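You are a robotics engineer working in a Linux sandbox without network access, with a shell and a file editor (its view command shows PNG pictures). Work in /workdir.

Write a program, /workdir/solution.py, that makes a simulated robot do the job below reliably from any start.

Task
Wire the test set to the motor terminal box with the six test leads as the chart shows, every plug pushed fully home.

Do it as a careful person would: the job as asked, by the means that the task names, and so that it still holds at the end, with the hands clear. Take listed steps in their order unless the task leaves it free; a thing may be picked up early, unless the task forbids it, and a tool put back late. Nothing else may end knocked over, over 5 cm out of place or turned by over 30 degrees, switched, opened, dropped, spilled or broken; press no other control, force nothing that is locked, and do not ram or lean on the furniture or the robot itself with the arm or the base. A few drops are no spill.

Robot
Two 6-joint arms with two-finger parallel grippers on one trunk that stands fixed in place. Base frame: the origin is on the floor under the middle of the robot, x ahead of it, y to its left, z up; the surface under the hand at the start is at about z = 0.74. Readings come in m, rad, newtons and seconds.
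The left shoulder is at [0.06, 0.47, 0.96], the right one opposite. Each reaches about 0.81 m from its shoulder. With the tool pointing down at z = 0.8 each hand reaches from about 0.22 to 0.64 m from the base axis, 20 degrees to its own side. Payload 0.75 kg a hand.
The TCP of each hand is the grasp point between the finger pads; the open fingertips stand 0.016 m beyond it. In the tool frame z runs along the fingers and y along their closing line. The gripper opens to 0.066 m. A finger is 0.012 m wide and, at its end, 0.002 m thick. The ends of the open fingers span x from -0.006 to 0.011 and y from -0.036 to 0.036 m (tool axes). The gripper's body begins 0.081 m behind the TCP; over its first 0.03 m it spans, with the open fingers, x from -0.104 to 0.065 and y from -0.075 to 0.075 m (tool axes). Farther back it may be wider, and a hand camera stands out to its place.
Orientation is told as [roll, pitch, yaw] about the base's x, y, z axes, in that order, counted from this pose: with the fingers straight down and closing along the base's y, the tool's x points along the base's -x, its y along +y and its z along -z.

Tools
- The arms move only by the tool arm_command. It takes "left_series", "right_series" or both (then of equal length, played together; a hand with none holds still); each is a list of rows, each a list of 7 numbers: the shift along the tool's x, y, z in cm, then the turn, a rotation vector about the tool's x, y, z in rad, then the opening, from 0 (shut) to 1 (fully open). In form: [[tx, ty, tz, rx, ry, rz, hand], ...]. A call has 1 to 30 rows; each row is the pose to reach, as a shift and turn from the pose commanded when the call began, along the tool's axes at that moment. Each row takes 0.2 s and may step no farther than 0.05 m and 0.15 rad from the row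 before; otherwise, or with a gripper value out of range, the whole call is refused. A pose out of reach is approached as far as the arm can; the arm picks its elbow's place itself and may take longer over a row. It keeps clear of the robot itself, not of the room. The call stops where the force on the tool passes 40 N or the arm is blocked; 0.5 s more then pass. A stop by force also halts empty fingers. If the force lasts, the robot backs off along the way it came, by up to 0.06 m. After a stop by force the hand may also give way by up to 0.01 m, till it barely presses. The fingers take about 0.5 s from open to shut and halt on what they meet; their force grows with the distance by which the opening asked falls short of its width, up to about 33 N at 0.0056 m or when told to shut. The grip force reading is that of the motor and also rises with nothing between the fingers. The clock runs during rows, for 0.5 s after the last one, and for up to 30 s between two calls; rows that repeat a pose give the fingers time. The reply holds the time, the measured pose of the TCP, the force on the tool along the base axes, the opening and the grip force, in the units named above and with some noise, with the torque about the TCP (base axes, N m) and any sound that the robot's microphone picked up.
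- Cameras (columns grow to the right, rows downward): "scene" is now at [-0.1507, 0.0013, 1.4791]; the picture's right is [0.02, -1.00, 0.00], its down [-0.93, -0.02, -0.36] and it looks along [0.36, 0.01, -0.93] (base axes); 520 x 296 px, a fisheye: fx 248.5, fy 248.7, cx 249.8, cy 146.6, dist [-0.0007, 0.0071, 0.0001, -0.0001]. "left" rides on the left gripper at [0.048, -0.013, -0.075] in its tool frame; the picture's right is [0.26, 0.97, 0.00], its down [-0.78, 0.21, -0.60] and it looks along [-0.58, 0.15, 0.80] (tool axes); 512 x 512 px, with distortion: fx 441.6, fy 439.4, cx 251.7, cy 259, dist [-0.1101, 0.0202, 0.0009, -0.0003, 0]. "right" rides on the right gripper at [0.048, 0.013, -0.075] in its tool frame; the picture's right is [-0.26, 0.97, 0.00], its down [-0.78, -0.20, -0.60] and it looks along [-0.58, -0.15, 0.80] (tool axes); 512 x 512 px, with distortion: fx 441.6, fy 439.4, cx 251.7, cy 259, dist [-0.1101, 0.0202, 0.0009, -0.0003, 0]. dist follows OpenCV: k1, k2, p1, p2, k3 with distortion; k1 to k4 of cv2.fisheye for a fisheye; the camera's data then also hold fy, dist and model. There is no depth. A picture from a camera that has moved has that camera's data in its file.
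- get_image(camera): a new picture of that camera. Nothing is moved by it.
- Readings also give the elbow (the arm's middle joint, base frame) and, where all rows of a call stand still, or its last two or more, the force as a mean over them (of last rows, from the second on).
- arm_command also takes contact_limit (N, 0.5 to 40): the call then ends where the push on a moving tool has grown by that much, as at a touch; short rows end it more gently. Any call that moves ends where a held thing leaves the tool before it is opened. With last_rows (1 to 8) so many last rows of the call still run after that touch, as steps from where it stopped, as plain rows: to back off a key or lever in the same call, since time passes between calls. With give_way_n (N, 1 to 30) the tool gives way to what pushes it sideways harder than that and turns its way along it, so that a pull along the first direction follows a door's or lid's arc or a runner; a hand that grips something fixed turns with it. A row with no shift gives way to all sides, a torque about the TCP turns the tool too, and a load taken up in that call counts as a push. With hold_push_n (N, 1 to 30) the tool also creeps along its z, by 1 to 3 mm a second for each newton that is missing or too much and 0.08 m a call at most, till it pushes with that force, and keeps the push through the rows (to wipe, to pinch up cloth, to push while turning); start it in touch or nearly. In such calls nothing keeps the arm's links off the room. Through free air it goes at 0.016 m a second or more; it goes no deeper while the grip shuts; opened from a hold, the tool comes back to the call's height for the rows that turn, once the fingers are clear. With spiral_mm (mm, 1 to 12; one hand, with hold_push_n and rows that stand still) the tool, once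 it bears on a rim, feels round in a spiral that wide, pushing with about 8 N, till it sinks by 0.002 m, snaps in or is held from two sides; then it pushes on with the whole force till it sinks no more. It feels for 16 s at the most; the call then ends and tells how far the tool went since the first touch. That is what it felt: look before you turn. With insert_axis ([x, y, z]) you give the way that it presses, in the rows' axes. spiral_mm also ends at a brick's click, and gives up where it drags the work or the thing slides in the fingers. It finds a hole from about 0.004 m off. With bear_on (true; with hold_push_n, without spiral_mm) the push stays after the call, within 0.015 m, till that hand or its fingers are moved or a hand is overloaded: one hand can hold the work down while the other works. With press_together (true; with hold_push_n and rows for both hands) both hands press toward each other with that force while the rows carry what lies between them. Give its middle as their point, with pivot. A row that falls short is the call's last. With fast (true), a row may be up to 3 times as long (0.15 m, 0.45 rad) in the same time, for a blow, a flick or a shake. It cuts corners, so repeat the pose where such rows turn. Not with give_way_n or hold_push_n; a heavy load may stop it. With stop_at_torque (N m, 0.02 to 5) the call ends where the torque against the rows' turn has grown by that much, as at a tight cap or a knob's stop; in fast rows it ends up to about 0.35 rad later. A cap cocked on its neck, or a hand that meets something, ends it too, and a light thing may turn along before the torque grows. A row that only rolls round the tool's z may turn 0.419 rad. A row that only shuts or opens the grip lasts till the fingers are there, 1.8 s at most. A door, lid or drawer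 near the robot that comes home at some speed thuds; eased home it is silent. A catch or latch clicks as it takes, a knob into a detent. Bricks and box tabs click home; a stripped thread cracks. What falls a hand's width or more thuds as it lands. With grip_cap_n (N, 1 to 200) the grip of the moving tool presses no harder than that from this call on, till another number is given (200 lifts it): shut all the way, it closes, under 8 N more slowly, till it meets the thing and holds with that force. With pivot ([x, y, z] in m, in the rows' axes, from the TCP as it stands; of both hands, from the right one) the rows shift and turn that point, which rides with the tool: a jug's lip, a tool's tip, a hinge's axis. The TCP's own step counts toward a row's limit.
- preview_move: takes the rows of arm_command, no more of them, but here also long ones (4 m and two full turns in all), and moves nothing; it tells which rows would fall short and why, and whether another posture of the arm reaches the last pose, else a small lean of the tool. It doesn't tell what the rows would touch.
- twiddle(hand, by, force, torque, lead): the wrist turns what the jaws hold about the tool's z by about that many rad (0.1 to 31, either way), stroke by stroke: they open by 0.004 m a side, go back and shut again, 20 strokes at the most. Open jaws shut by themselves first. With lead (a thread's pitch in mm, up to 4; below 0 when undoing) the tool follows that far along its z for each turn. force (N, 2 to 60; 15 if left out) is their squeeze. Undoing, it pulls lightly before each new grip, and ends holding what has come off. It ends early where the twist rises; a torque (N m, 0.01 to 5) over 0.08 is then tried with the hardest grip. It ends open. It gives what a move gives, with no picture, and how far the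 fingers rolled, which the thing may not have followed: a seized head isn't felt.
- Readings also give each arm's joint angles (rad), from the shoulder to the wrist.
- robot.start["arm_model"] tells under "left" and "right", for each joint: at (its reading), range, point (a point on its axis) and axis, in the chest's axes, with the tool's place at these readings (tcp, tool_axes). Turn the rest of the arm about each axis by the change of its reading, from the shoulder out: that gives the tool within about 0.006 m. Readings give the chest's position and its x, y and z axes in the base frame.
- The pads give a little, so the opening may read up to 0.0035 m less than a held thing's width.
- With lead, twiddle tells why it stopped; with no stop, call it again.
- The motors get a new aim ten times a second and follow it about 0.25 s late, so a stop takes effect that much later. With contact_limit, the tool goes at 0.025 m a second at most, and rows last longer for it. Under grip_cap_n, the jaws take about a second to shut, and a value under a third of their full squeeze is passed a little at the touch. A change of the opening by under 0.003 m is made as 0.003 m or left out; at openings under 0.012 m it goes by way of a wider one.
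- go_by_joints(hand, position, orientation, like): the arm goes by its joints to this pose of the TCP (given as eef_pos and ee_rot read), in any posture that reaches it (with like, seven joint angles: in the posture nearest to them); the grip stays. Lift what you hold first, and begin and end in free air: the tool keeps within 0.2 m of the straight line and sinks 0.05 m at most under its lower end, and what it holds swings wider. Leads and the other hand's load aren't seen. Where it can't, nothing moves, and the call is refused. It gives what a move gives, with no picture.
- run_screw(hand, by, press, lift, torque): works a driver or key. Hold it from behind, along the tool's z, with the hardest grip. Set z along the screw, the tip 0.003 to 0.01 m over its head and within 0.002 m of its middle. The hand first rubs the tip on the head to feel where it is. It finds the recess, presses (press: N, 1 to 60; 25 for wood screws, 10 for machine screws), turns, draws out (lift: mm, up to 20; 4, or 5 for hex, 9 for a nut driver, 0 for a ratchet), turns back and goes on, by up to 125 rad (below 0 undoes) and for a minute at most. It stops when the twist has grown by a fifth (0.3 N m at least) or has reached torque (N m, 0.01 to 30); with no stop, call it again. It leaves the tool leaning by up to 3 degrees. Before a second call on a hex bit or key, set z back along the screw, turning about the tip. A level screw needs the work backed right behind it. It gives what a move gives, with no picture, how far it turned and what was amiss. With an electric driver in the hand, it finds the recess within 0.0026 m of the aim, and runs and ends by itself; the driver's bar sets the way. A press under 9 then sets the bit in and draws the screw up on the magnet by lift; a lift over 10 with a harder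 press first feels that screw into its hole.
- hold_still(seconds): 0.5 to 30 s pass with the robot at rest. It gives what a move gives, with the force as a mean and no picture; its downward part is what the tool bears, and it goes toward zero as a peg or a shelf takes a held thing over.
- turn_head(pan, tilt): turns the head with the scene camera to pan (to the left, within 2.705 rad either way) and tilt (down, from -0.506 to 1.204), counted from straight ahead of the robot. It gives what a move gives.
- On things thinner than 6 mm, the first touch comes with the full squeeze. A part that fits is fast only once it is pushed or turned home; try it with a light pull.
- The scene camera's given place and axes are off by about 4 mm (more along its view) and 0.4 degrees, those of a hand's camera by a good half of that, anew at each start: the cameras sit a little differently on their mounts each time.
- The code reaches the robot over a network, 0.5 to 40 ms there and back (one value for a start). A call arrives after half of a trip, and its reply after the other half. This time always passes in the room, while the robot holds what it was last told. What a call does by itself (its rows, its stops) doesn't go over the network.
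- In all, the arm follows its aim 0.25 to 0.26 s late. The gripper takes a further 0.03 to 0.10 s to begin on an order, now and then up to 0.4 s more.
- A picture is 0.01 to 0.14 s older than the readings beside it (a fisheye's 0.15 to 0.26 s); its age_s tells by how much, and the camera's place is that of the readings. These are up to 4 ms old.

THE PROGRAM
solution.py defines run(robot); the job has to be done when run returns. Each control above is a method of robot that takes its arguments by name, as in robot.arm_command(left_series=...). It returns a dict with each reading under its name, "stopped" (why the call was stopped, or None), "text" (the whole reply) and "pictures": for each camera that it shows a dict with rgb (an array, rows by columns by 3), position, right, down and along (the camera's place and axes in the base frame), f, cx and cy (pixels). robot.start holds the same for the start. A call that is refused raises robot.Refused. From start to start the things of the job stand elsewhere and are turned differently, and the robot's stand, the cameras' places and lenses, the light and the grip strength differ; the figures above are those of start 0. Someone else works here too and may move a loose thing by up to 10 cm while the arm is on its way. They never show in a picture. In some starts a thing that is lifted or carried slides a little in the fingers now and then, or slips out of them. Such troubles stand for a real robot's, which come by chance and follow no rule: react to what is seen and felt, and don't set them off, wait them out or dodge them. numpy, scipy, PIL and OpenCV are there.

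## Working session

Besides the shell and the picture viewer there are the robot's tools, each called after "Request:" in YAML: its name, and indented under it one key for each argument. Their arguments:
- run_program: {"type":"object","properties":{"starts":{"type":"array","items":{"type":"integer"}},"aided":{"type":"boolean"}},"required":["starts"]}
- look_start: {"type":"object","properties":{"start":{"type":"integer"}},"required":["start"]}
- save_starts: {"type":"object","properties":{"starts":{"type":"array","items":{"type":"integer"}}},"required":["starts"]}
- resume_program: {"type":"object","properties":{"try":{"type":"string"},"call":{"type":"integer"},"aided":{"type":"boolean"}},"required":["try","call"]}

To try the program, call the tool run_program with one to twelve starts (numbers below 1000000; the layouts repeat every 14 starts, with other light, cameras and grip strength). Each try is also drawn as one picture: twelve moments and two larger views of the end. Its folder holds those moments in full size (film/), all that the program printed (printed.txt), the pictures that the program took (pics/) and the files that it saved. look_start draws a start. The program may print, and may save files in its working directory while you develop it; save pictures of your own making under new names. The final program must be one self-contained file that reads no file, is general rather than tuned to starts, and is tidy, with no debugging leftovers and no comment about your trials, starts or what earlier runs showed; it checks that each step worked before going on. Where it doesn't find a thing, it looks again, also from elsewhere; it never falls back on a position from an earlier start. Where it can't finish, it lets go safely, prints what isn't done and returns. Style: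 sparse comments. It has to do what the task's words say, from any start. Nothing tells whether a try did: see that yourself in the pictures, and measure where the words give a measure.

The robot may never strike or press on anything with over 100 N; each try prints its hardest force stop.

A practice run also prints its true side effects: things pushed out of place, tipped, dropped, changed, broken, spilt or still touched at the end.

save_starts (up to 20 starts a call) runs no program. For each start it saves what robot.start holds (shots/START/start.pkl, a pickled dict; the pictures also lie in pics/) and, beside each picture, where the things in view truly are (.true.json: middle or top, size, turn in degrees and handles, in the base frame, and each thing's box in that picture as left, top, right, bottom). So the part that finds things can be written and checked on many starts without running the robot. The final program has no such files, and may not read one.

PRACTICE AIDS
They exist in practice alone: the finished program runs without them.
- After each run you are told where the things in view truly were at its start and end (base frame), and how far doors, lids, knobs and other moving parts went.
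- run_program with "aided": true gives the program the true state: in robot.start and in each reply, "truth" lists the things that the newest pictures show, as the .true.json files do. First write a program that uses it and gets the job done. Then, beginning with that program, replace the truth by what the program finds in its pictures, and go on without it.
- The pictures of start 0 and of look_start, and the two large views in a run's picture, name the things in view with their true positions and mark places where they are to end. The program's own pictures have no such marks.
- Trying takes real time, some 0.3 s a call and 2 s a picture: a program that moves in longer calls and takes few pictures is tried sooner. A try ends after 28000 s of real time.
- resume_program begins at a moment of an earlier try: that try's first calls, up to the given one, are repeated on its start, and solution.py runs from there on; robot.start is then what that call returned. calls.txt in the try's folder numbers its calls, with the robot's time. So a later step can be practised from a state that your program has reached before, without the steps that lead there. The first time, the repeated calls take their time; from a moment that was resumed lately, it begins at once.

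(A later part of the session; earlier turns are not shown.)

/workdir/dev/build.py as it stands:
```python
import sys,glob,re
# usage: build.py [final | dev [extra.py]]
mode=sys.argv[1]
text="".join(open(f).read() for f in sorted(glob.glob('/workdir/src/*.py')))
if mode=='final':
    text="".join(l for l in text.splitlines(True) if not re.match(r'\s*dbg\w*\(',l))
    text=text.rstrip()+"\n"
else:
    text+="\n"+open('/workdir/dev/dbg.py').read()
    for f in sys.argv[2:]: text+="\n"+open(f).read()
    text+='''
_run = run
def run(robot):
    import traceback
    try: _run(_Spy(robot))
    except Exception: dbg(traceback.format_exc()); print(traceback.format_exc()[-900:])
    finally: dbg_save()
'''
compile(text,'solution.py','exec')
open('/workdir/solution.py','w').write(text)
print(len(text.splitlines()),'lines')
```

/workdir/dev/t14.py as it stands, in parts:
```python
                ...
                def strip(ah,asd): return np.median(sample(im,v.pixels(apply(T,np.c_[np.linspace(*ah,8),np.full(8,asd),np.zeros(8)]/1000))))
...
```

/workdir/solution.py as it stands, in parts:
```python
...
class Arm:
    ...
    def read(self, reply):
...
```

View /workdir/dev/v.png

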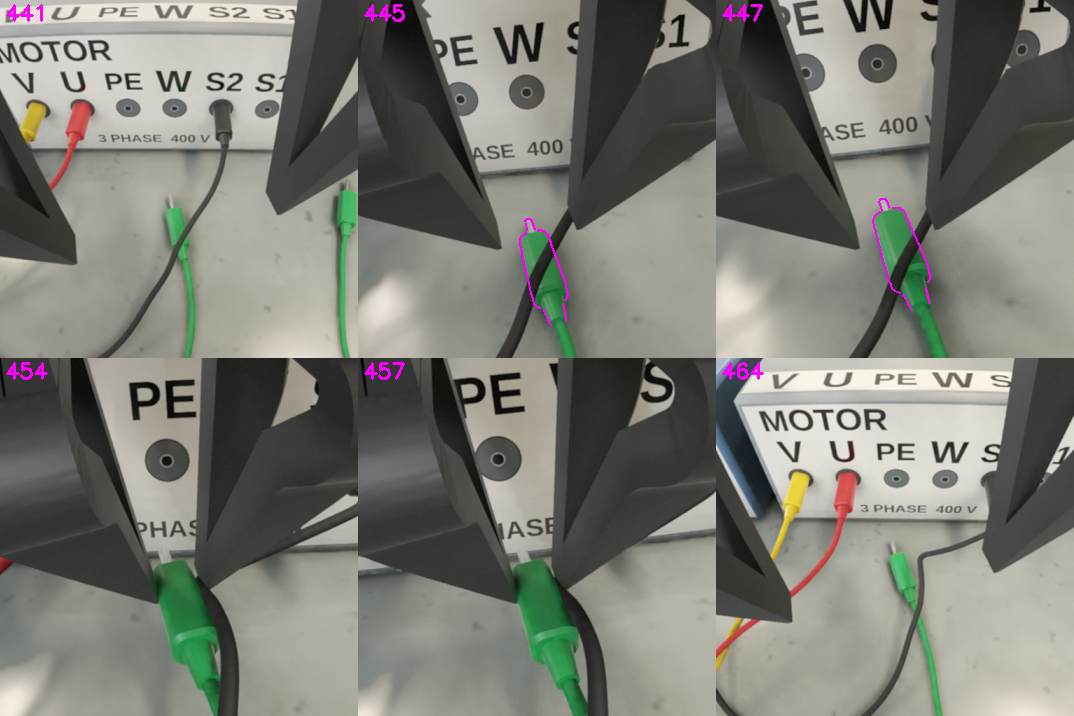

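```bash
cd /workdir; python dev/build.py final; cat > /tmp/lint.py <<'E'
import ast,re,collections
src=open('/workdir/solution.py').read(); t=ast.parse(src)
words=collections.Counter(re.findall(r'[A-Za-z_]\w*',src))
for n in ast.walk(t):
    if isinstance(n,(ast.FunctionDef,ast.ClassDef)) and words[n.name]<2 and not n.name.startswith('__'): print('unused def',n.name)
for n in t.body:
    if isinstance(n,ast.Assign):
        for x in ast.walk(n.targets[0]):
            if isinstance(x,ast.Name) and words[x.id]<2: print('unused const',x.id)
    if isinstance(n,(ast.Import,ast.ImportFrom)):
        for a in n.names:
            if words[(a.asname or a.name)]<2: print('unused import',a.name)
loads={n.attr for n in ast.walk(t) if isinstance(n,ast.Attribute) and isinstance(n.ctx,ast.Load)}
for n in ast.walk(t):
    if isinstance(n,ast.Attribute) and isinstance(n.ctx,ast.Store) and n.attr not in loads: print('unread attr',n.attr,n.lineno)
for f in ast.walk(t):
    if isinstance(f,ast.FunctionDef):
        L={n.id for n in ast.walk(f) if isinstance(n,ast.Name) and isinstance(n.ctx,ast.Load)}
        S={n.id for n in ast.walk(f) if isinstance(n,ast.Name) and isinstance(n.ctx,ast.Store)}|{a.arg for a in f.args.args}
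        u=S-L-{'_','self'}
        if u: print('unused local',f.name,u)
print('longest',sorted(((len(l),i+1) for i,l in enumerate(src.split('\n'))),reverse=True)[:6], sum(len(l)>140 for l in src.split('\n')))
print([ (i+1,l.strip()) for i,l in enumerate(src.split('\n')) if re.search(r'dbg|truth|open\(|print\(|TODO|start \d',l)])
E
python /tmp/lint.py
```

```text
1840 lines
longest [(169, 1191), (164, 390), (163, 1029), (161, 1246), (160, 1450), (153, 1429)] 15
[(1835, 'print(f"Not done: the {colour} lead is not fully home at both ends.")'), (1837, 'print(f"Not done: {setback}.")')]
```

```bash
cd /workdir; grep -hv "^ *dbg" src/b_fit.py src/c_panel.py src/c_read.py
```

```text
# ---------------------------------------------------------------- fitting models to pictures

def solve_pose(view, T, points, found, normals, prior, spread, about, noise=1.0):
    """Robustly move T (thing in the camera frame) till its points lie on the lines found.

    spread tells how far T may stray from the prior, along and around the axes of the frame `about`.
    """
    def residuals(M):
        stray = gap(np.eye(4), inv(about) @ M @ inv(prior) @ about)
        return ((view.lens(apply(M, points)) - found) * normals).sum(1) / noise, stray / spread

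    T, prior, about = (tidy(M) for M in (T, prior, about))
    moves = [about @ nudge(step) @ inv(about) for step in np.eye(6) * 1e-5]
    for width in (8, 4, 2, 1, 1, 1):
        miss, stray = residuals(T)
        r = np.r_[miss, stray]
        J = np.array([np.concatenate(residuals(M @ T)) - r for M in moves]).T / 1e-5
        weight = np.r_[1 / (1 + (miss / width) ** 2), np.ones(6)]
        T = about @ nudge(-np.linalg.solve(J.T * weight @ J, J.T * weight @ r)) @ inv(about) @ T
    return T, np.abs(residuals(T)[0]) * noise


def outline(view, T, corners, spacing=3.0):
    """Points along the silhouette of a convex solid, with their outward normals in the picture."""
    uv = view.lens(apply(T, corners))
    ring = cv2.convexHull(uv.astype(np.float32), returnPoints=False).ravel()
    ring = np.r_[ring, ring[0]]
    steps = np.diff(uv[ring], axis=0)
    run = np.r_[0, np.cumsum(np.linalg.norm(steps, axis=1) + 1e-9)]
    at = np.arange(spacing / 2, run[-1], spacing)
    points = np.stack([np.interp(at, run, corners[ring, k]) for k in range(3)], 1)
    side = steps[np.searchsorted(run, at) - 1]
    normals = np.c_[side[:, 1], -side[:, 0]] / np.linalg.norm(side, axis=1, keepdims=True)
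    normals *= np.sign(((view.lens(apply(T, points)) - uv.mean(0)) * normals).sum(1, keepdims=True))
    return points, normals


def find_edges(free, image, uv, normals, reach, polarity=0):
    """The strongest edge within reach along each normal: its place and strength (0 where hidden).

    polarity 1 asks for an edge that gets darker outward, -1 for brighter, 0 for any change of colour.
    """
    step = max(0.5, reach / 16)
    offsets = np.arange(-reach - 2 * step, reach + 2.1 * step, step)
    line = uv[:, None] + normals[:, None] * offsets[None, :, None]
    along = normals[:, None, ::-1] * [1, -1]
    profile = sum(sample(image, line + k * along) for k in (-1, 0, 1)) / 3
    slope = ndi.gaussian_filter1d(profile, max(1.0, 0.8 / step), axis=1, order=1) / step
    slope = np.maximum(-polarity * slope, 0) if polarity else np.sqrt((slope ** 2).mean(2))
    seen = sample(free, line) > 0.99
    rated = slope * np.exp(-0.5 * (offsets / reach) ** 2) * seen
    crest = (slope[:, 1:-1] >= slope[:, :-2]) & (slope[:, 1:-1] >= slope[:, 2:])
    k = (rated[:, 1:-1] * crest).argmax(1) + 1
    i = np.arange(len(k))
    shift = offsets[k] + step * peak_offset(slope[i, k - 1], slope[i, k], slope[i, k + 1])
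    usable = crest[i, k - 1] & seen[i, k - 1] & seen[i, k + 1] & seen[:, len(offsets) // 2]
    return uv + normals * shift[:, None], slope[i, k] * usable


def finger_corners(side, opening, back=-0.045):
    """The wedge of one finger in the tool frame."""
    points = []
    for z in np.linspace(0.0165, back, 5):
        up = 0.0165 - z
        for x in (0.0069 + 0.195 * up, -0.0036 - 0.39 * up):
            points += [(x, side * (opening / 2 + out), z) for out in (0.115 * up, 0.0012 + 0.46 * up)]
    return np.array(points)


def not_hidden(view, T, solids, margin=3):
    """A mask of what these convex solids, at pose T in the camera frame, leave to be seen."""
    mask = np.zeros(view.free.shape, np.uint8)
    for corners in solids:
        cv2.fillConvexPoly(mask, cv2.convexHull(view.lens(apply(T, corners)).round().astype(np.int32)), 1)
    return 1 - cv2.dilate(mask, np.ones((2 * margin + 1,) * 2, np.uint8)).astype(np.float32)


def hide_fingers(view, mount, opening, margin=3, sides=(1, -1)):
    root = np.array([(0.0145, 0.006, -0.03), (0.0145, 0.045, -0.03), (-0.01, 0.045, -0.03), (0.02, 0.008, -0.05), (-0.02, 0.04, -0.05)])
    solids = [finger_corners(side, opening) for side in sides] + [(root + (0, opening / 2, 0)) * (1, side, 1) for side in sides]
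    view.free = not_hidden(view, inv(mount), solids, margin)


def fit_mount(views, mount, opening):
    """Where the camera really sits on its hand, from the fingertips in these pictures; also the share of their outline found."""
    view, prior, fits = views[0], inv(mount), []
    image = np.mean([np.log(v.rgb.mean(2) + 20) for v in views], 0) * 100
    for shift in itertools.product((0, -0.004, 0.004), (0, -0.004, 0.004), [0]):
        T = shifted(prior, shift)
        for reach in (20, 10, 4, 2):
            parts = [outline(view, T, finger_corners(side, opening), 2.0) for side in (1, -1)]
            points, normals = (np.vstack(x) for x in zip(*parts))
            uv = view.lens(apply(T, points))
            found, strength = find_edges(np.ones_like(view.free), image, uv, normals, reach, -1)
            shown = (points[:, 2] > -0.004) & (np.abs(uv - np.array(image.shape[::-1]) / 2).max(1) < 0.48 * len(image))
            keep = shown & (strength > 2)
            if keep.sum() < 60:
                break
            T, miss = solve_pose(view, T, points[keep], found[keep], normals[keep], prior, np.r_[[0.003] * 3, [2e-4] * 3], np.eye(4))
        else:
            fits.append((inv(T), (strength[keep] * (miss < 1.5)).sum() / shown.sum(), (miss < 1.5).sum() / shown.sum()))
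    return max(fits, key=lambda fit: fit[1], default=(mount, 0, 0))[::2]


# ---------------------------------------------------------------- the two socket panels

def on_face(right, down):
    right, down = np.broadcast_arrays(right, down)
    return np.stack([np.zeros(right.shape), -right, -down], -1)


def face_grid(cell, pad=0.0):
    right = np.arange(-BOX_HALF - pad, BOX_HALF + pad + cell / 2, cell)
    down = np.arange(SOCKET_HEIGHT - BOX_HEIGHT - pad, SOCKET_HEIGHT + pad + cell / 2, cell)
    return on_face(right[None, :], down[:, None])


SOCKETS = on_face((np.arange(6) - 2.5) * SOCKET_STEP, 0.0)


def face_edges(view, T, points, outward):
    """Where edges of the face lie in the picture, and their normals there."""
    uv = view.lens(apply(T, points))
    tangent = view.lens(apply(T, points + 1e-4 * np.cross(outward, (1, 0, 0)))) - uv
    normals = tangent[:, ::-1] * [1, -1] / (np.linalg.norm(tangent, axis=1, keepdims=True) + 1e-9)
    return uv, normals * np.sign(((view.lens(apply(T, points + 1e-4 * outward)) - uv) * normals).sum(1, keepdims=True))


def spot_boxes(scene):
    """Rough poses of the two panels from the head camera, the left one first."""
    cell = 0.004
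    grid = face_grid(cell, cell)
    right, down = -grid[..., 1], -grid[..., 2]
    model = np.where((np.abs(right) < FACE_HALF) & (down > -FACE_TOP) & (down < FACE_BOTTOM), 1.0, 0.4)
    for socket in SOCKETS:
        model[np.linalg.norm(grid - socket, axis=-1) < RING] = 0.25
        model[(np.abs(right + socket[1]) < 0.012) & (np.abs(down + 0.025) < 0.009)] = 0.55
    model = blur(model.astype(np.float32), 0.8)
    grey, along, hits = scene.rgb.min(2), np.arange(-0.65, 0.65, cell), []
    strip = on_face(along[None, :], down[:, :1])
    for yaw in rad(np.arange(-24, 24.1, 1.5)):
        for x in np.arange(0.38, 0.72, 0.004):
            T = flat(x, 0, TABLE + SOCKET_HEIGHT, yaw)
            score = correlate(sample(grey, scene.pixels(apply(T, strip))), model)[0]
            for k in np.flatnonzero((score == ndi.maximum_filter1d(score, 21)) & (score > 0.4)):
                hits.append((score[k], T @ pose((0, right[0, 0] - along[k], 0))))
    chosen = []
    for score, T in sorted(hits, key=lambda hit: -hit[0]):
        if all(np.linalg.norm(T[:2, 3] - other[:2, 3]) > 0.22 for other in chosen):
            chosen.append(T)
        if len(chosen) == 2:
            return sorted(chosen, key=lambda T: -T[1, 3])
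    return None


class Panel:
    """One box's face. Once learnt from a picture, it tells where a hand camera really is."""

    CELL = 0.0005

    def __init__(self, T):
        self.pose = T
        self.print = None

    def find_row(self, view, T):
        grid = face_grid(0.001, 0.07)
        grey = sample(view.rgb.min(2), view.lens(apply(T, grid)))
        r = np.hypot(*np.mgrid[-15:16, -15:16])
        rings = (np.where(r < 2.5, 0, np.where(r < 10, 0.35, 1)), np.where(r < 2.5, 0, np.where(np.abs(r - 10) < 0.6, 0.5, 1)))
        score = np.max([correlate(grey, blur(ring.astype(np.float32), 1), (r < 14).astype(np.float32)) for ring in rings], 0)
        score = np.pad(score.clip(0, 1), 15) ** 2
        wide, best = cv2.dilate(score, np.ones((5, 5))), (0, None)
        for step, slant in itertools.product(np.arange(33, 44, 0.8), rad(np.arange(-10, 10.1, 1))):
            row = np.outer((np.arange(6) - 2.5) * step, (np.sin(slant), np.cos(slant))).round().astype(int)
            total = sum(np.roll(wide, -d, (0, 1)) for d in row)
            if total.max() > best[0]:
                best = total.max(), row + np.unravel_index(total.argmax(), total.shape)
        if best[0] < 2.2 or (best[1] < 5).any() or (best[1] > np.array(score.shape) - 6).any():
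            return None
        cells = [(r - 4, c - 4) + np.array(peak(score[r - 4:r + 5, c - 4:c + 5])[1::-1]).round().astype(int) for r, c in best[1]]
        return view.lens(apply(T, [grid[r, c] for r, c in cells]))

    def learn(self, view):
        """Fit the rings and the face's rim in a picture of the whole face, and keep its print."""
        prior = inv(view.pose) @ self.pose
        row = self.find_row(view, prior)
        if row is None:
            return False
        spread = np.r_[[0.03] * 3, [0.05] * 3]
        T, _ = solve_pose(view, prior, np.vstack([SOCKETS] * 2), np.vstack([row] * 2), np.repeat(np.eye(2), 6, 0), prior, spread, prior)
        angle = np.linspace(0, 2 * np.pi, 20, endpoint=False)
        spokes = on_face(np.cos(angle), np.sin(angle))
        across, upright = np.linspace(-0.11, 0.11, 40), np.linspace(-0.055, 0.04, 20)
        parts = [(socket + RING * spokes, -spokes) for socket in SOCKETS]
        parts += [(on_face(across, -FACE_TOP), (0, 0, 1)), (on_face(across, FACE_BOTTOM), (0, 0, -1)),
                  (on_face(-FACE_HALF, upright), (0, 1, 0)), (on_face(FACE_HALF, upright), (0, -1, 0))]
        points = np.vstack([p for p, _ in parts])
        outward = np.vstack([np.broadcast_to(n, p.shape) for p, n in parts])
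        part = np.concatenate([[k] * len(p) for k, (p, _) in enumerate(parts)])
        grey = view.rgb.min(2)
        for reach in (4, 2.5, 1.5):
            uv, normals = face_edges(view, T, points, outward)
            found, strength = find_edges(view.free, grey, uv, normals, reach, 1)
            filled = sample(grey, view.lens(apply(T, points + 0.004 * outward))) < 0.8 * sample(grey, uv - 3 * normals)
            keep = (strength > 4) & (filled | (part >= 6))
            T, miss = solve_pose(view, T, points[keep], found[keep], normals[keep], prior, spread, prior, 0.4)
        hit = np.bincount(part[keep][miss < 0.8], minlength=10) / np.bincount(part)
        grid = view.lens(apply(T, face_grid(self.CELL)))
        shown = sample(view.free, grid[12:-12, 12:-12]).mean()
        if (hit[:6] > 0.5).sum() < 5 or hit[6:8].min() < 0.4 or hit[8:].min() < 0.3 or shown < 0.985:
            return False
        self.print = blur(sample(grey, grid), 0.7)
        slopes = np.dstack([ndi.gaussian_filter(self.print, 1, order=order) for order in ((0, 1), (1, 0))])
        steep = np.linalg.norm(slopes, axis=2)
        cells = np.argwhere(cv2.Canny(*(16 * slopes).astype(np.int16).transpose(2, 0, 1).copy(), 16 * 0.15 * steep.max(), 16 * 0.25 * steep.max(), L2gradient=True))
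        cells = cells[(cells > 8).all(1) & (cells < np.array(steep.shape) - 8).all(1)][::2]
        darker = -slopes[cells[:, 0], cells[:, 1]] / steep[cells[:, 0], cells[:, 1], None]
        found, strength = find_edges(np.ones_like(steep), self.print, cells[:, ::-1].astype(float), darker, 1.5, 1)
        self.marks = (face_grid(self.CELL)[0, 0] + on_face(*(found.T * self.CELL)))[strength > 0]
        self.darker = on_face(*darker.T)[strength > 0]
        return True

    def slide(self, view, grey, T):
        """T moved along the face to where the print matches the picture best."""
        uv = view.lens(apply(T, face_grid(self.CELL)[16:-16:3, 16:-16:3]))
        shown = (sample(view.free, uv) > 0.99).astype(np.float32)
        coarse = blur(self.print, 2)[1::3, 1::3]
        level = blur(sample(grey, uv) * shown, 6) / (blur(shown, 6) + 1e-6)
        c, r, _ = peak(correlate(np.pad(coarse - blur(coarse, 6), 12), blur((sample(grey, uv) - level) * shown, 0.7)))
        return T @ pose(-on_face((c - 17) * 3 * self.CELL, (r - 17) * 3 * self.CELL))

    def fit(self, view, image, marks, T, prior, doubt):
        """Refine a pose by the print's edges; also tells the share of them that was found."""
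        points, outward = self.marks[marks], self.darker[marks]
        size = view.K[0, 0] / np.median(apply(prior, points)[:, 2])
        for reach in (0.003, 0.002, 0.001, 0.0007):
            uv, normals = face_edges(view, T, points, outward)
            found, strength = find_edges(view.free, image, uv, normals, max(1.5, reach * size), 1)
            keep = strength * size > 4000
            if keep.sum() < 40:
                return T, 0
            T, miss = solve_pose(view, T, points[keep], found[keep], normals[keep], prior,
                                 np.r_[[doubt / 4 + 0.001] * 3, [doubt] * 3], np.eye(4), max(0.6, 0.0004 * size))
        good = normals[keep][miss < max(0.6, 0.00035 * size)]
        pinned = np.linalg.eigvalsh(good.T @ good)[0] > 40
        return T, pinned * len(good) / max(1, (sample(view.free, uv) > 0.99).sum())

    def track(self, view, doubt):
        """The panel's pose in the camera frame, or None if too little of it shows. doubt is the hand's likely error in rad."""
        prior = inv(view.pose) @ self.pose
        places = apply(prior, self.marks)
        shown = np.flatnonzero((sample(view.free, view.lens(places)) > 0.5) & (places[:, 2] > 0.03))
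        eye = inv(prior)[:3, 3]
        if len(shown) < 120 or eye[0] > -0.4 * np.linalg.norm(eye - self.marks[shown].mean(0)):
            return None
        middle, marks, grey = places[shown].mean(0), shown[::len(shown) // 600 + 1], view.rgb.min(2)
        soft = blur(grey, np.sqrt(max((0.0007 * view.K[0, 0] / middle[2]) ** 2 - 0.5, 0.2)))
        spread, steps = 0.002 + doubt * (0.1 + middle[2]), np.diag([0.008] * 3 + [0.05] * 3)
        starts = [np.zeros(6)] + [sign * steps[k] * times for k, times in ((2, 1), (5, 1), (2, 2), (3, 1), (4, 1)) for sign in (1, -1)]
        best = (0.47, None)
        for k, start in enumerate([None] + starts):
            T = prior if start is None else self.slide(view, grey, pose(middle) @ nudge(start) @ pose(-middle) @ prior)
            T, share = self.fit(view, soft, marks, T, prior, doubt if k < 2 else max(doubt, 0.02))
            stray = np.linalg.norm(apply(T @ inv(prior), middle) - middle) / spread
            best = max(best, (share - 0.025 * stray - 0.002 * stray ** 2, T), key=lambda choice: choice[0])
            if best[0] > (0.6 if k == 0 and stray < 0.5 else 0.7):
                break
        return best[1]

# ---------------------------------------------------------------- the chart

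ROW_STEP, LABEL_ASIDE, LETTER_HEIGHT = 0.0375, 0.1414, 0.0245
CHART_LEAN, CHART_HEIGHT = rad(30), 0.217


def chart_grid(cell, pad=0.0):
    return on_face(np.arange(-0.195 - pad, 0.195 + pad, cell)[None, :], np.arange(-0.118 - pad, 0.12 + pad, cell)[:, None])


def chart_model(cell):
    """Six rows, each a bar between two labels."""
    grid = chart_grid(cell)
    aside, off = np.abs(grid[..., 1]), np.abs(grid[..., 2] % ROW_STEP - ROW_STEP / 2)
    model = np.ones(aside.shape, np.float32)
    model[(aside < 0.05) & (off < 0.013) | (aside < 0.106) & (off < 0.004)] = 0.4
    model[(np.abs(aside - LABEL_ASIDE) < 0.016) & (off < 0.011)] = 0.6
    return blur(model, 0.003 / cell)


def spot_chart(scene):
    """The chart's rough pose from the head camera, or None."""
    cell, best = 0.005, (0.45, None)
    grid, model, grey = chart_grid(cell), chart_model(cell), scene.rgb.min(2)
    along = np.arange(-0.9, 0.9, cell)
    strip = on_face(along[None, :], -grid[:, :1, 2])
    for yaw, x in itertools.product(rad(np.arange(-21, 21.1, 3)), np.arange(0.6, 1.0, 0.005)):
        T = flat(x, 0, TABLE + CHART_HEIGHT, yaw) @ nudge([0, 0, 0, 0, CHART_LEAN, 0])
        score = correlate(sample(grey, scene.pixels(apply(T, strip))), model)[0]
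        if score.max() > best[0]:
            best = score.max(), T @ pose((0, -grid[0, 0, 1] - along[score.argmax()], 0))
    return best[1]


def label_shapes(panel):
    """The lettering over each socket, cut out and brought to the size that it has on the chart, at 1 mm a cell."""
    corner, shapes = face_grid(panel.CELL)[0, 0], []
    for socket in SOCKETS:
        (left, top), (right, bottom) = (((corner - socket - on_face(*at))[1:] / panel.CELL).round().astype(int)
                                        for at in ((-0.019, -0.040), (0.019, -0.012)))
        field = panel.print[top:bottom, left:right]
        ink = 1 - (field - field.min()) / (np.percentile(field, 80) - field.min())
        blots, count = ndi.label(ink > 0.5)
        letters = [k + 1 for k, (rows, _) in enumerate(ndi.find_objects(blots)) if rows.stop - rows.start > 0.009 / panel.CELL]
        rows, columns = ndi.find_objects(np.isin(blots, letters or range(count + 1)).astype(int))[0]
        shape = np.pad(ink.clip(0, 1)[rows, columns], ((1, 1), (12, 12)))
        scale = 1000 * LETTER_HEIGHT / (rows.stop - rows.start)
        shapes.append([blur(cv2.resize(1 - shape, None, fx=scale * wide, fy=scale * high, interpolation=cv2.INTER_AREA), 0.6)
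                       for wide in (0.9, 0.95, 1, 1.05, 1.1) for high in (0.94, 1, 1.06)])
    return shapes


def read_rows(view, chart, shapes):
    """The rows' colours, and how like each label [row, column] is to each socket's [panel, socket]; 0 where hidden."""
    grey, model, best = view.rgb.min(2), chart_model(0.002), (0, None)
    for roll in rad(np.arange(-8, 8.1, 1)):
        T = chart @ nudge([0, 0, 0, roll, 0, 0])
        uv = view.pixels(apply(T, chart_grid(0.002, 0.08)))
        shown, picture = sample(view.free, uv) > 0.99, sample(grey, uv)
        c, r, score = peak(correlate(np.where(shown, picture, np.percentile(picture[shown], 70) if shown.any() else 0).astype(np.float32), model))
        if score > best[0]:
            best = score, T @ pose(on_face(c * 0.002 - 0.08, r * 0.002 - 0.08))
    if best[0] < 0.4:
        return None

    def patch(image, right, row, wide, high):
        grid = on_face(right + np.arange(-wide, wide, 0.001)[None, :], (row - 2.5) * ROW_STEP + np.arange(-high, high, 0.001)[:, None])
        return sample(image, view.pixels(apply(best[1], grid)))

    logs = np.log(view.rgb + 10)
    paper = np.percentile(patch(logs, 0, 2.5, 0.1, 0.1).reshape(-1, 3), 80, axis=0)
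    bars = np.array([np.median(patch(logs, 0, row, 0.048, 0.012).reshape(-1, 3), 0) - paper for row in range(6)])
    chroma = bars - bars.mean(1, keepdims=True)
    plain = -np.linalg.norm(chroma, axis=1)
    likes = np.c_[chroma @ np.array(list(HUES.values())).T, plain + 0.3 * bars.mean(1), plain - 0.3 * bars.mean(1)]
    colours = [COLOURS[k] for k in linear_sum_assignment(-likes)[1]]
    scores = np.zeros((6, 2, 2, 6))
    for row, column in itertools.product(range(6), range(2)):
        right = (2 * column - 1) * LABEL_ASIDE
        if patch(view.free, right, row, 0.03, 0.014).min() > 0.99:
            label = patch(grey, right, row, 0.048, 0.023)
            scores[row, column] = [[max(correlate(label, shape).max() for shape in sizes) for sizes in panel] for panel in shapes]
    return colours, scores


def match_sockets(colours, scores):
    """Each lead's two sockets as (panel, place), or None if the labels read so far leave a doubt."""
    chart = {colour: [] for colour in colours}
    columns = max(((0, 1), (1, 0)), key=lambda order: sum(scores[:, column, panel].max(1).sum() for panel, column in enumerate(order)))
    for panel, column in enumerate(columns):
        table = scores[:, column, panel]
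        totals = sorted((table[range(6), order].sum(), order) for order in itertools.permutations(range(6)))
        if table[range(6), totals[-1][1]].min() < 0.6 or totals[-1][0] - totals[-2][0] < 0.08:
            return None
        for colour, place in zip(colours, totals[-1][1]):
            chart[colour].append((panel, place))
    return chart
```

```bash
cd /workdir && wc -l solution.py && md5sum solution.py && ls runs | tail -5 && python -c "import ast;ast.parse(open('solution.py').read())" && grep -n "dbg\|truth\|open(" solution.py | head
```

```text
1840 solution.py
d79f1fe7be919bcf8e33271aa0cdde22  solution.py
023_start64
023_start65
023_start66
023_start67
023_start69
```

Request:
run_program:
  starts: [100,101,102,103,104,105,106,107,108,109,110,111]
  aided: false

```text
start 100: the program ran to its end; ended at 1108 s after 854 calls; force stops 0; side effects: none; picture: runs/024_start100/film.png
truly, at the start (base frame, m): blue test lead middle [0.436, 0.383, 0.743]; blue plug middle [0.579, 0.346, 0.746], turned -99.0 degrees; white test lead middle [0.365, 0.284, 0.743]; white plug middle [0.5, 0.261, 0.746], turned -117.0 degrees; white plug middle [0.471, 0.199, 0.746], turned -116.0 degrees; red test lead middle [0.296, 0.034, 0.743]; red plug middle [0.428, 0.083, 0.746], turned -83.0 degrees; red plug middle [0.436, 0.016, 0.746], turned -83.0 degrees; black test lead middle [0.299, -0.113, 0.743]; black plug middle [0.428, -0.069, 0.746], turned -85.0 degrees; black plug middle [0.434, -0.137, 0.746], turned -86.0 degrees; yellow test lead middle [0.339, -0.211, 0.743]; yellow plug middle [0.479, -0.193, 0.746], turned -97.0 degrees; yellow plug middle [0.47, -0.261, 0.746], turned -97.0 degrees; green test lead middle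 [0.394, -0.353, 0.743]; green plug middle [0.53, -0.353, 0.746], turned -104.0 degrees
truly, at the end (base frame, m): blue test lead middle [0.418, 0.004, 0.773]; blue plug middle [0.527, -0.154, 0.795], turned -90.0 degrees; white test lead middle [0.423, -0.074, 0.774]; white plug middle [0.527, 0.078, 0.795], turned -90.0 degrees; red test lead middle [0.419, 0.076, 0.766]; red plug middle [0.527, -0.078, 0.795], turned -90.0 degrees; black test lead middle [0.41, -0.074, 0.764]; black plug middle [0.527, -0.192, 0.795], turned -90.0 degrees; yellow test lead middle [0.404, 0.075, 0.766]; yellow plug middle [0.527, -0.04, 0.795], turned -90.0 degrees; green test lead middle [0.409, -0.005, 0.77]; green plug middle [0.527, 0.116, 0.795], turned -90.0 degrees; green plug middle [0.527, -0.116, 0.795], turned -90.0 degrees

start 101: the program ran to its end; ended at 1149 s after 932 calls; force stops 0; side effects: none; picture: runs/024_start101/film.png
truly, at the start (base frame, m): blue test lead middle [0.412, 0.282, 0.743]; blue plug middle [0.548, 0.32, 0.746], turned -89.0 degrees; blue plug middle [0.55, 0.252, 0.746], turned -89.0 degrees; white test lead middle [0.347, 0.123, 0.743]; white plug middle [0.457, 0.199, 0.746], turned -73.0 degrees; white plug middle [0.484, 0.137, 0.746], turned -71.0 degrees; red test lead middle [0.342, 0.082, 0.744]; red plug middle [0.483, 0.093, 0.747], turned -93.0 degrees; red plug middle [0.471, 0.027, 0.746], turned -100.0 degrees; black test lead middle [0.311, -0.066, 0.743]; black plug middle [0.442, -0.104, 0.746], turned -120.0 degrees; black plug middle [0.408, -0.163, 0.746], turned -121.0 degrees; yellow test lead middle [0.361, -0.151, 0.743]; yellow plug middle [0.497, -0.19, 0.746], turned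 -120.0 degrees; yellow plug middle [0.463, -0.249, 0.746], turned -120.0 degrees; green test lead middle [0.298, -0.445, 0.743]
truly, at the end (base frame, m): blue test lead middle [0.419, -0.05, 0.768]; blue plug middle [0.527, 0.104, 0.795], turned -89.0 degrees; blue plug middle [0.527, -0.204, 0.795], turned -91.0 degrees; white test lead middle [0.442, -0.104, 0.771]; white plug middle [0.527, 0.028, 0.795], turned -90.0 degrees; red test lead middle [0.421, 0.023, 0.763]; black test lead middle [0.423, -0.097, 0.768]; black plug middle [0.527, -0.01, 0.795], turned -90.0 degrees; black plug middle [0.526, -0.242, 0.795], turned -90.0 degrees; yellow test lead middle [0.44, -0.006, 0.774]; yellow plug middle [0.527, -0.09, 0.795], turned -90.0 degrees; green test lead middle [0.41, -0.051, 0.767]; green plug middle [0.527, 0.066, 0.795], turned -91.0 degrees; green plug middle [0.527, -0.166, 0.795], turned -90.0 degrees

start 102: the program ran to its end; ended at 1034 s after 783 calls; force stops 0; side effects: none; picture: runs/024_start102/film.png
truly, at the start (base frame, m): blue test lead middle [0.374, 0.438, 0.743]; blue plug middle [0.503, 0.495, 0.746], turned -80.0 degrees; blue plug middle [0.515, 0.427, 0.746], turned -80.0 degrees; white test lead middle [0.459, 0.386, 0.743]; white plug middle [0.584, 0.433, 0.746], turned -125.0 degrees; white plug middle [0.546, 0.377, 0.746], turned -125.0 degrees; red test lead middle [0.351, 0.292, 0.743]; red plug middle [0.484, 0.243, 0.746], turned -124.0 degrees; red plug middle [0.446, 0.187, 0.746], turned -124.0 degrees; black test lead middle [0.328, -0.047, 0.743]; black plug middle [0.426, 0.049, 0.746], turned -59.0 degrees; black plug middle [0.46, -0.01, 0.746], turned -59.0 degrees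; yellow test lead middle [0.271, -0.146, 0.743]; yellow plug middle [0.364, -0.04, 0.746], turned -55.0 degrees; yellow plug middle [0.403, -0.095, 0.746], turned -55.0 degrees; green test lead middle [0.257, -0.272, 0.743]
truly, at the end (base frame, m): blue test lead middle [0.418, 0.101, 0.771]; blue plug middle [0.527, -0.054, 0.795], turned -91.0 degrees; white test lead middle [0.457, 0.015, 0.786]; white plug middle [0.527, -0.13, 0.795], turned -99.0 degrees; red test lead middle [0.419, 0.174, 0.767]; red plug middle [0.527, 0.022, 0.795], turned -90.0 degrees; black test lead middle [0.414, 0.035, 0.763]; black plug middle [0.527, 0.14, 0.795], turned -90.0 degrees; black plug middle [0.527, -0.092, 0.795], turned -90.0 degrees; yellow test lead middle [0.404, 0.174, 0.765]; yellow plug middle [0.527, 0.06, 0.795], turned -90.0 degrees; green test lead middle [0.409, 0.099, 0.766]; green plug middle [0.527, -0.016, 0.795], turned -90.0 degrees

start 103: the program ran to its end; ended at 22 s after 16 calls; force stops 0; side effects: none; picture: runs/024_start103/film.png
truly, at the start (base frame, m): blue test lead middle [0.345, 0.311, 0.743]; blue plug middle [0.482, 0.276, 0.746], turned -90.0 degrees; white test lead middle [0.359, 0.119, 0.743]; white plug middle [0.477, 0.188, 0.746], turned -74.0 degrees; white plug middle [0.496, 0.122, 0.746], turned -74.0 degrees; red test lead middle [0.323, -0.032, 0.743]; red plug middle [0.444, 0.041, 0.746], turned -73.0 degrees; red plug middle [0.464, -0.024, 0.746], turned -73.0 degrees; black test lead middle [0.313, -0.153, 0.743]; black plug middle [0.442, -0.1, 0.746], turned -84.0 degrees; black plug middle [0.445, -0.165, 0.747], turned -81.0 degrees; yellow test lead middle [0.352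, -0.201, 0.743]; yellow plug middle [0.492, -0.21, 0.746], turned -106.0 degrees; yellow plug middle [0.473, -0.273, 0.746], turned -114.0 degrees; green test lead middle [0.332, -0.355, 0.743]; green plug middle [0.468, -0.338, 0.746], turned -97.0 degrees
truly, at the end (base frame, m): blue test lead middle [0.345, 0.311, 0.743]; blue plug middle [0.482, 0.344, 0.746], turned -90.0 degrees; blue plug middle [0.482, 0.276, 0.746], turned -90.0 degrees; white test lead middle [0.359, 0.119, 0.743]; white plug middle [0.477, 0.188, 0.746], turned -74.0 degrees; white plug middle [0.496, 0.122, 0.746], turned -74.0 degrees; red test lead middle [0.323, -0.032, 0.743]; red plug middle [0.444, 0.041, 0.746], turned -73.0 degrees; red plug middle [0.464, -0.024, 0.746], turned -73.0 degrees; black test lead middle [0.313, -0.153, 0.743]; black plug middle [0.442, -0.1, 0.746], turned -84.0 degrees; black plug middle [0.445, -0.165, 0.747], turned -81.0 degrees; yellow test lead middle [0.352, -0.201, 0.743]; yellow plug middle [0.492, -0.21, 0.746], turned -106.0 degrees; yellow plug middle [0.473, -0.273, 0.746], turned -114.0 degrees; green test lead middle [0.332, -0.355, 0.743]
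Not done: a socket panel could not be made out.

start 104: the program ran to its end; ended at 1038 s after 795 calls; force stops 0; side effects: none; picture: runs/024_start104/film.png
truly, at the start (base frame, m): blue test lead middle [0.345, 0.373, 0.743]; blue plug middle [0.486, 0.377, 0.746], turned -102.0 degrees; blue plug middle [0.471, 0.311, 0.746], turned -102.0 degrees; white test lead middle [0.329, 0.166, 0.743]; white plug middle [0.435, 0.25, 0.746], turned -64.0 degrees; white plug middle [0.465, 0.189, 0.746], turned -65.0 degrees; red test lead middle [0.357, 0.066, 0.743]; red plug middle [0.48, 0.137, 0.746], turned -75.0 degrees; red plug middle [0.498, 0.071, 0.746], turned -74.0 degrees; black test lead middle [0.302, 0.036, 0.744]; black plug middle [0.436, 0.008, 0.747], turned -110.0 degrees; black plug middle [0.406, -0.053, 0.746], turned -117.0 degrees; yellow test lead middle [0.294, -0.282, 0.743]; yellow plug middle [0.379, -0.169, 0.746], turned -51.0 degrees; yellow plug middle [0.422, -0.222, 0.746], turned -51.0 degrees; green test lead middle [0.402, -0.343, 0.743]
truly, at the end (base frame, m): blue test lead middle [0.418, 0.0, 0.773]; blue plug middle [0.527, -0.154, 0.795], turned -90.0 degrees; white test lead middle [0.425, -0.075, 0.772]; white plug middle [0.527, 0.078, 0.795], turned -90.0 degrees; white plug middle [0.527, -0.23, 0.795], turned -90.0 degrees; red test lead middle [0.419, 0.077, 0.766]; red plug middle [0.527, -0.078, 0.795], turned -91.0 degrees; black test lead middle [0.44, -0.078, 0.775]; black plug middle [0.527, -0.192, 0.795], turned 90.0 degrees; yellow test lead middle [0.404, 0.073, 0.766]; yellow plug middle [0.527, -0.04, 0.795], turned -90.0 degrees; green test lead middle [0.409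, -0.001, 0.768]; green plug middle [0.527, -0.116, 0.795], turned -90.0 degrees

start 105: the program ran to its end; ended at 1176 s after 910 calls; force stops 0; side effects: none; picture: runs/024_start105/film.png
truly, at the start (base frame, m): blue test lead middle [0.437, 0.295, 0.744]; blue plug middle [0.56, 0.351, 0.746], turned -71.0 degrees; blue plug middle [0.582, 0.286, 0.746], turned -71.0 degrees; white test lead middle [0.379, 0.271, 0.743]; white plug middle [0.512, 0.239, 0.746], turned -118.0 degrees; white plug middle [0.48, 0.178, 0.746], turned -118.0 degrees; red test lead middle [0.352, -0.011, 0.742]; red plug middle [0.464, 0.046, 0.746], turned -60.0 degrees; red plug middle [0.498, -0.013, 0.746], turned -60.0 degrees; black test lead middle [0.285, -0.136, 0.745]; black plug middle [0.408, -0.075, 0.746], turned -78.0 degrees; black plug middle [0.422, -0.141, 0.746], turned -79.0 degrees; yellow test lead middle [0.275, -0.196, 0.743]; yellow plug middle [0.411, -0.23, 0.746], turned -113.0 degrees; yellow plug middle [0.38, -0.292, 0.746], turned -119.0 degrees; green test lead middle [0.446, -0.43, 0.743]
truly, at the end (base frame, m): blue test lead middle [0.43, -0.054, 0.778]; blue plug middle [0.527, 0.104, 0.795], turned -89.0 degrees; blue plug middle [0.526, -0.204, 0.795], turned -91.0 degrees; white test lead middle [0.424, -0.129, 0.771]; white plug middle [0.527, 0.028, 0.795], turned -90.0 degrees; white plug middle [0.526, -0.28, 0.795], turned -90.0 degrees; red test lead middle [0.42, 0.032, 0.766]; black test lead middle [0.41, -0.124, 0.764]; black plug middle [0.527, -0.01, 0.795], turned -90.0 degrees; yellow test lead middle [0.405, 0.025, 0.765]; yellow plug middle [0.527, 0.142, 0.795], turned -90.0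 degrees; yellow plug middle [0.527, -0.09, 0.795], turned -90.0 degrees; green test lead middle [0.416, -0.065, 0.775]; green plug middle [0.527, 0.066, 0.795], turned -89.0 degrees; green plug middle [0.527, -0.166, 0.795], turned -90.0 degrees

start 106: the program ran to its end; ended at 941 s after 734 calls; force stops 0; side effects: none; picture: runs/024_start106/film.png
truly, at the start (base frame, m): blue test lead middle [0.327, 0.303, 0.743]; blue plug middle [0.463, 0.342, 0.746], turned -88.0 degrees; blue plug middle [0.466, 0.274, 0.746], turned -88.0 degrees; white test lead middle [0.314, 0.045, 0.743]; white plug middle [0.446, 0.083, 0.746], turned -88.0 degrees; white plug middle [0.448, 0.015, 0.746], turned -88.0 degrees; red test lead middle [0.346, 0.01, 0.743]; red plug middle [0.482, 0.049, 0.746], turned -89.0 degrees; black test lead middle [0.31, -0.113, 0.743]; black plug middle [0.445, -0.095, 0.746], turned -97.0 degrees; black plug middle [0.437, -0.162, 0.746], turned -97.0 degrees; yellow test lead middle [0.263, -0.321, 0.743]; yellow plug middle [0.361, -0.221, 0.746], turned -58.0 degrees; yellow plug middle [0.389, -0.266, 0.746], turned -51.0 degrees; green test lead middle [0.381, -0.379, 0.743]; green plug middle [0.516, -0.394, 0.746], turned -111.0 degrees
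truly, at the end (base frame, m): blue test lead middle [0.418, -0.05, 0.772]; blue plug middle [0.527, 0.104, 0.795], turned -90.0 degrees; blue plug middle [0.527, -0.204, 0.795], turned -90.0 degrees; white test lead middle [0.425, -0.126, 0.767]; white plug middle [0.527, 0.028, 0.795], turned -89.0 degrees; red test lead middle [0.419, 0.028, 0.766]; black test lead middle [0.409, -0.124, 0.766]; black plug middle [0.527, -0.01, 0.795], turned -90.0 degrees; yellow test lead middle [0.403, 0.025, 0.767]; yellow plug middle [0.526, -0.09, 0.795], turned -90.0 degrees; green test lead middle [0.408, -0.052, 0.77]; green plug middle [0.527, 0.066, 0.795], turned -90.0 degrees; green plug middle [0.527, -0.166, 0.795], turned -90.0 degrees

start 107: the program ran to its end; ended at 1342 s after 1031 calls; force stops 0; side effects: none; picture: runs/024_start107/film.png
truly, at the start (base frame, m): blue test lead middle [0.296, 0.216, 0.743]; blue plug middle [0.401, 0.298, 0.746], turned -73.0 degrees; blue plug middle [0.445, 0.234, 0.747], turned -67.0 degrees; white test lead middle [0.347, 0.195, 0.744]; white plug middle [0.48, 0.162, 0.746], turned -120.0 degrees; white plug middle [0.448, 0.102, 0.746], turned -117.0 degrees; red test lead middle [0.387, 0.039, 0.743]; red plug middle [0.473, -0.073, 0.746], turned -129.0 degrees; black test lead middle [0.279, -0.092, 0.744]; black plug middle [0.411, -0.13, 0.746], turned -120.0 degrees; black plug middle [0.376, -0.189, 0.746], turned -120.0 degrees; yellow test lead middle [0.327, -0.153, 0.743]; yellow plug middle [0.464, -0.189, 0.746], turned -118.0 degrees; yellow plug middle [0.431, -0.249, 0.746], turned -118.0 degrees; green test lead middle [0.364, -0.313, 0.743]; green plug middle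 [0.497, -0.28, 0.746], turned -90.0 degrees
truly, at the end (base frame, m): blue test lead middle [0.433, -0.1, 0.774]; blue plug middle [0.527, 0.054, 0.795], turned -90.0 degrees; white test lead middle [0.427, -0.174, 0.766]; white plug middle [0.527, -0.022, 0.795], turned -90.0 degrees; white plug middle [0.527, -0.33, 0.795], turned -90.0 degrees; red test lead middle [0.421, -0.023, 0.764]; red plug middle [0.526, 0.13, 0.795], turned -90.0 degrees; red plug middle [0.527, -0.178, 0.795], turned -90.0 degrees; black test lead middle [0.441, -0.129, 0.768]; black plug middle [0.526, -0.06, 0.795], turned -90.0 degrees; black plug middle [0.527, -0.292, 0.795], turned -90.0 degrees; yellow test lead middle [0.442, -0.03, 0.771]; yellow plug middle [0.527, 0.092, 0.795], turned 90.0 degrees; yellow plug middle [0.527, -0.14, 0.795], turned 90.0 degrees; green test lead middle [0.424, -0.128, 0.768]; green plug middle [0.527, 0.016, 0.795], turned -90.0 degrees

start 108: the program ran to its end; ended at 1168 s after 893 calls; force stops 0; side effects: none; picture: runs/024_start108/film.png
truly, at the start (base frame, m): blue test lead middle [0.459, 0.425, 0.743]; blue plug middle [0.599, 0.444, 0.746], turned -69.0 degrees; white test lead middle [0.345, 0.288, 0.743]; white plug middle [0.48, 0.308, 0.746], turned -96.0 degrees; white plug middle [0.473, 0.241, 0.746], turned -96.0 degrees; red test lead middle [0.36, 0.155, 0.743]; red plug middle [0.499, 0.181, 0.746], turned -93.0 degrees; red plug middle [0.495, 0.113, 0.746], turned -93.0 degrees; black test lead middle [0.358, 0.013, 0.743]; black plug middle [0.495, 0.018, 0.746], turned -102.0 degrees; black plug middle [0.481, -0.049, 0.746], turned -104.0 degrees; yellow test lead middle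 [0.36, -0.095, 0.743]; yellow plug middle [0.495, -0.136, 0.746], turned -121.0 degrees; yellow plug middle [0.46, -0.194, 0.746], turned -121.0 degrees; green test lead middle [0.369, -0.388, 0.743]; green plug middle [0.488, -0.32, 0.746], turned -75.0 degrees
truly, at the end (base frame, m): blue test lead middle [0.418, 0.044, 0.778]; blue plug middle [0.526, -0.104, 0.795], turned -90.0 degrees; white test lead middle [0.424, -0.025, 0.773]; white plug middle [0.527, 0.128, 0.795], turned -90.0 degrees; white plug middle [0.527, -0.18, 0.795], turned -90.0 degrees; red test lead middle [0.424, 0.124, 0.762]; red plug middle [0.527, -0.028, 0.795], turned -90.0 degrees; black test lead middle [0.41, -0.025, 0.763]; black plug middle [0.527, 0.09, 0.795], turned -90.0 degrees; black plug middle [0.526, -0.142, 0.795], turned -90.0 degrees; yellow test lead middle [0.406, 0.134, 0.765]; yellow plug middle [0.527, 0.01, 0.795], turned -90.0 degrees; green test lead middle [0.408, 0.049, 0.768]; green plug middle [0.527, -0.066, 0.795], turned -90.0 degrees

start 109: the program ran to its end; ended at 1097 s after 828 calls; force stops 0; side effects: none; picture: runs/024_start109/film.png
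truly, at the start (base frame, m): blue test lead middle [0.284, 0.259, 0.743]; blue plug middle [0.416, 0.311, 0.746], turned -83.0 degrees; blue plug middle [0.424, 0.243, 0.746], turned -83.0 degrees; white test lead middle [0.477, 0.355, 0.743]; white plug middle [0.604, 0.303, 0.746], turned -126.0 degrees; white plug middle [0.563, 0.249, 0.746], turned -126.0 degrees; red test lead middle [0.311, 0.003, 0.743]; red plug middle [0.441, 0.062, 0.746], turned -80.0 degrees; red plug middle [0.45, -0.004, 0.746], turned -82.0 degrees; black test lead middle [0.317, -0.095, 0.745]; black plug middle [0.45, -0.112, 0.746], turned -115.0 degrees; black plug middle [0.415, -0.205, 0.746], turned -132.0 degrees; yellow test lead middle [0.349, -0.18, 0.743]; yellow plug middle [0.489, -0.161, 0.746], turned -103.0 degrees; yellow plug middle [0.48, -0.228, 0.746], turned -94.0 degrees; green test lead middle [0.428, -0.376, 0.743]
truly, at the end (base frame, m): blue test lead middle [0.439, -0.075, 0.776]; blue plug middle [0.527, 0.104, 0.795], turned -90.0 degrees; blue plug middle [0.527, -0.204, 0.795], turned -90.0 degrees; white test lead middle [0.44, -0.123, 0.78]; white plug middle [0.526, 0.028, 0.795], turned -89.0 degrees; red test lead middle [0.42, 0.026, 0.765]; black test lead middle [0.41, -0.123, 0.764]; black plug middle [0.527, -0.01, 0.795], turned -90.0 degrees; yellow test lead middle [0.403, 0.025, 0.766]; yellow plug middle [0.527, -0.09, 0.795], turned -90.0 degrees; green test lead middle [0.417, -0.035, 0.782]; green plug middle [0.527, 0.066, 0.795], turned -90.0 degrees; green plug middle [0.527, -0.166, 0.795], turned 90.0 degrees

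start 110: the program ran to its end; ended at 1062 s after 827 calls; force stops 0; side effects: none; picture: runs/024_start110/film.png
truly, at the start (base frame, m): blue test lead middle [0.385, 0.406, 0.743]; blue plug middle [0.521, 0.366, 0.746], turned -121.0 degrees; blue plug middle [0.486, 0.307, 0.746], turned -121.0 degrees; white test lead middle [0.303, 0.147, 0.743]; white plug middle [0.396, 0.248, 0.746], turned -57.0 degrees; white plug middle [0.433, 0.191, 0.746], turned -57.0 degrees; red test lead middle [0.337, 0.006, 0.743]; black test lead middle [0.348, -0.154, 0.743]; black plug middle [0.456, -0.07, 0.746], turned -66.0 degrees; black plug middle [0.482, -0.133, 0.746], turned -67.0 degrees; yellow test lead middle [0.289, -0.258, 0.743]; yellow plug middle [0.415, -0.215, 0.746], turned -84.0 degrees; yellow plug middle [0.436, -0.273, 0.746], turned -85.0 degrees; green test lead middle [0.39, -0.43, 0.743]; green plug middle [0.491, -0.339, 0.746], turned -62.0 degrees; green plug middle [0.523, -0.399, 0.746], turned -62.0 degrees
truly, at the end (base frame, m): blue test lead middle [0.418, 0.001, 0.772]; blue plug middle [0.527, -0.154, 0.795], turned -90.0 degrees; white test lead middle [0.424, -0.075, 0.773]; white plug middle [0.527, 0.078, 0.795], turned -90.0 degrees; white plug middle [0.527, -0.23, 0.795], turned -90.0 degrees; red test lead middle [0.42, 0.076, 0.766]; red plug middle [0.527, -0.078, 0.795], turned -90.0 degrees; black test lead middle [0.41, -0.075, 0.764]; black plug middle [0.527, -0.192, 0.795], turned -90.0 degrees; yellow test lead middle [0.404, 0.076, 0.767]; yellow plug middle [0.527, -0.04, 0.795], turned -90.0 degrees; green test lead middle [0.408, -0.002, 0.77]; green plug middle [0.527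, 0.116, 0.795], turned -91.0 degrees; green plug middle [0.527, -0.116, 0.795], turned -90.0 degrees

start 111: the program ran to its end; ended at 1144 s after 900 calls; force stops 1, the hardest at 40 N; side effects: none; picture: runs/024_start111/film.png
truly, at the start (base frame, m): blue test lead middle [0.362, 0.439, 0.743]; blue plug middle [0.493, 0.491, 0.746], turned -82.0 degrees; blue plug middle [0.502, 0.423, 0.746], turned -82.0 degrees; white test lead middle [0.372, 0.287, 0.747]; white plug middle [0.499, 0.332, 0.746], turned -83.0 degrees; white plug middle [0.508, 0.265, 0.746], turned -83.0 degrees; red test lead middle [0.29, 0.233, 0.743]; red plug middle [0.431, 0.242, 0.746], turned -100.0 degrees; red plug middle [0.419, 0.175, 0.746], turned -100.0 degrees; black test lead middle [0.277, -0.015, 0.744]; black plug middle [0.38, 0.073, 0.746], turned -63.0 degrees; black plug middle [0.411, 0.014, 0.746], turned -66.0 degrees; yellow test lead middle [0.278, -0.07, 0.744]; yellow plug middle [0.417, -0.053, 0.746], turned -93.0 degrees; yellow plug middle [0.411, -0.12, 0.746], turned -104.0 degrees; green test lead middle [0.359, -0.13, 0.743]
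truly, at the end (base frame, m): blue test lead middle [0.416, 0.098, 0.779]; blue plug middle [0.527, -0.054, 0.795], turned -90.0 degrees; white test lead middle [0.422, 0.026, 0.783]; red test lead middle [0.421, 0.182, 0.766]; red plug middle [0.527, 0.022, 0.795], turned -90.0 degrees; black test lead middle [0.417, 0.047, 0.764]; black plug middle [0.527, -0.092, 0.795], turned -90.0 degrees; yellow test lead middle [0.423, 0.149, 0.771]; yellow plug middle [0.527, 0.06, 0.795], turned 90.0 degrees; green test lead middle [0.409, 0.098, 0.767]; green plug middle [0.527, -0.016, 0.795], turned -90.0 degrees
```

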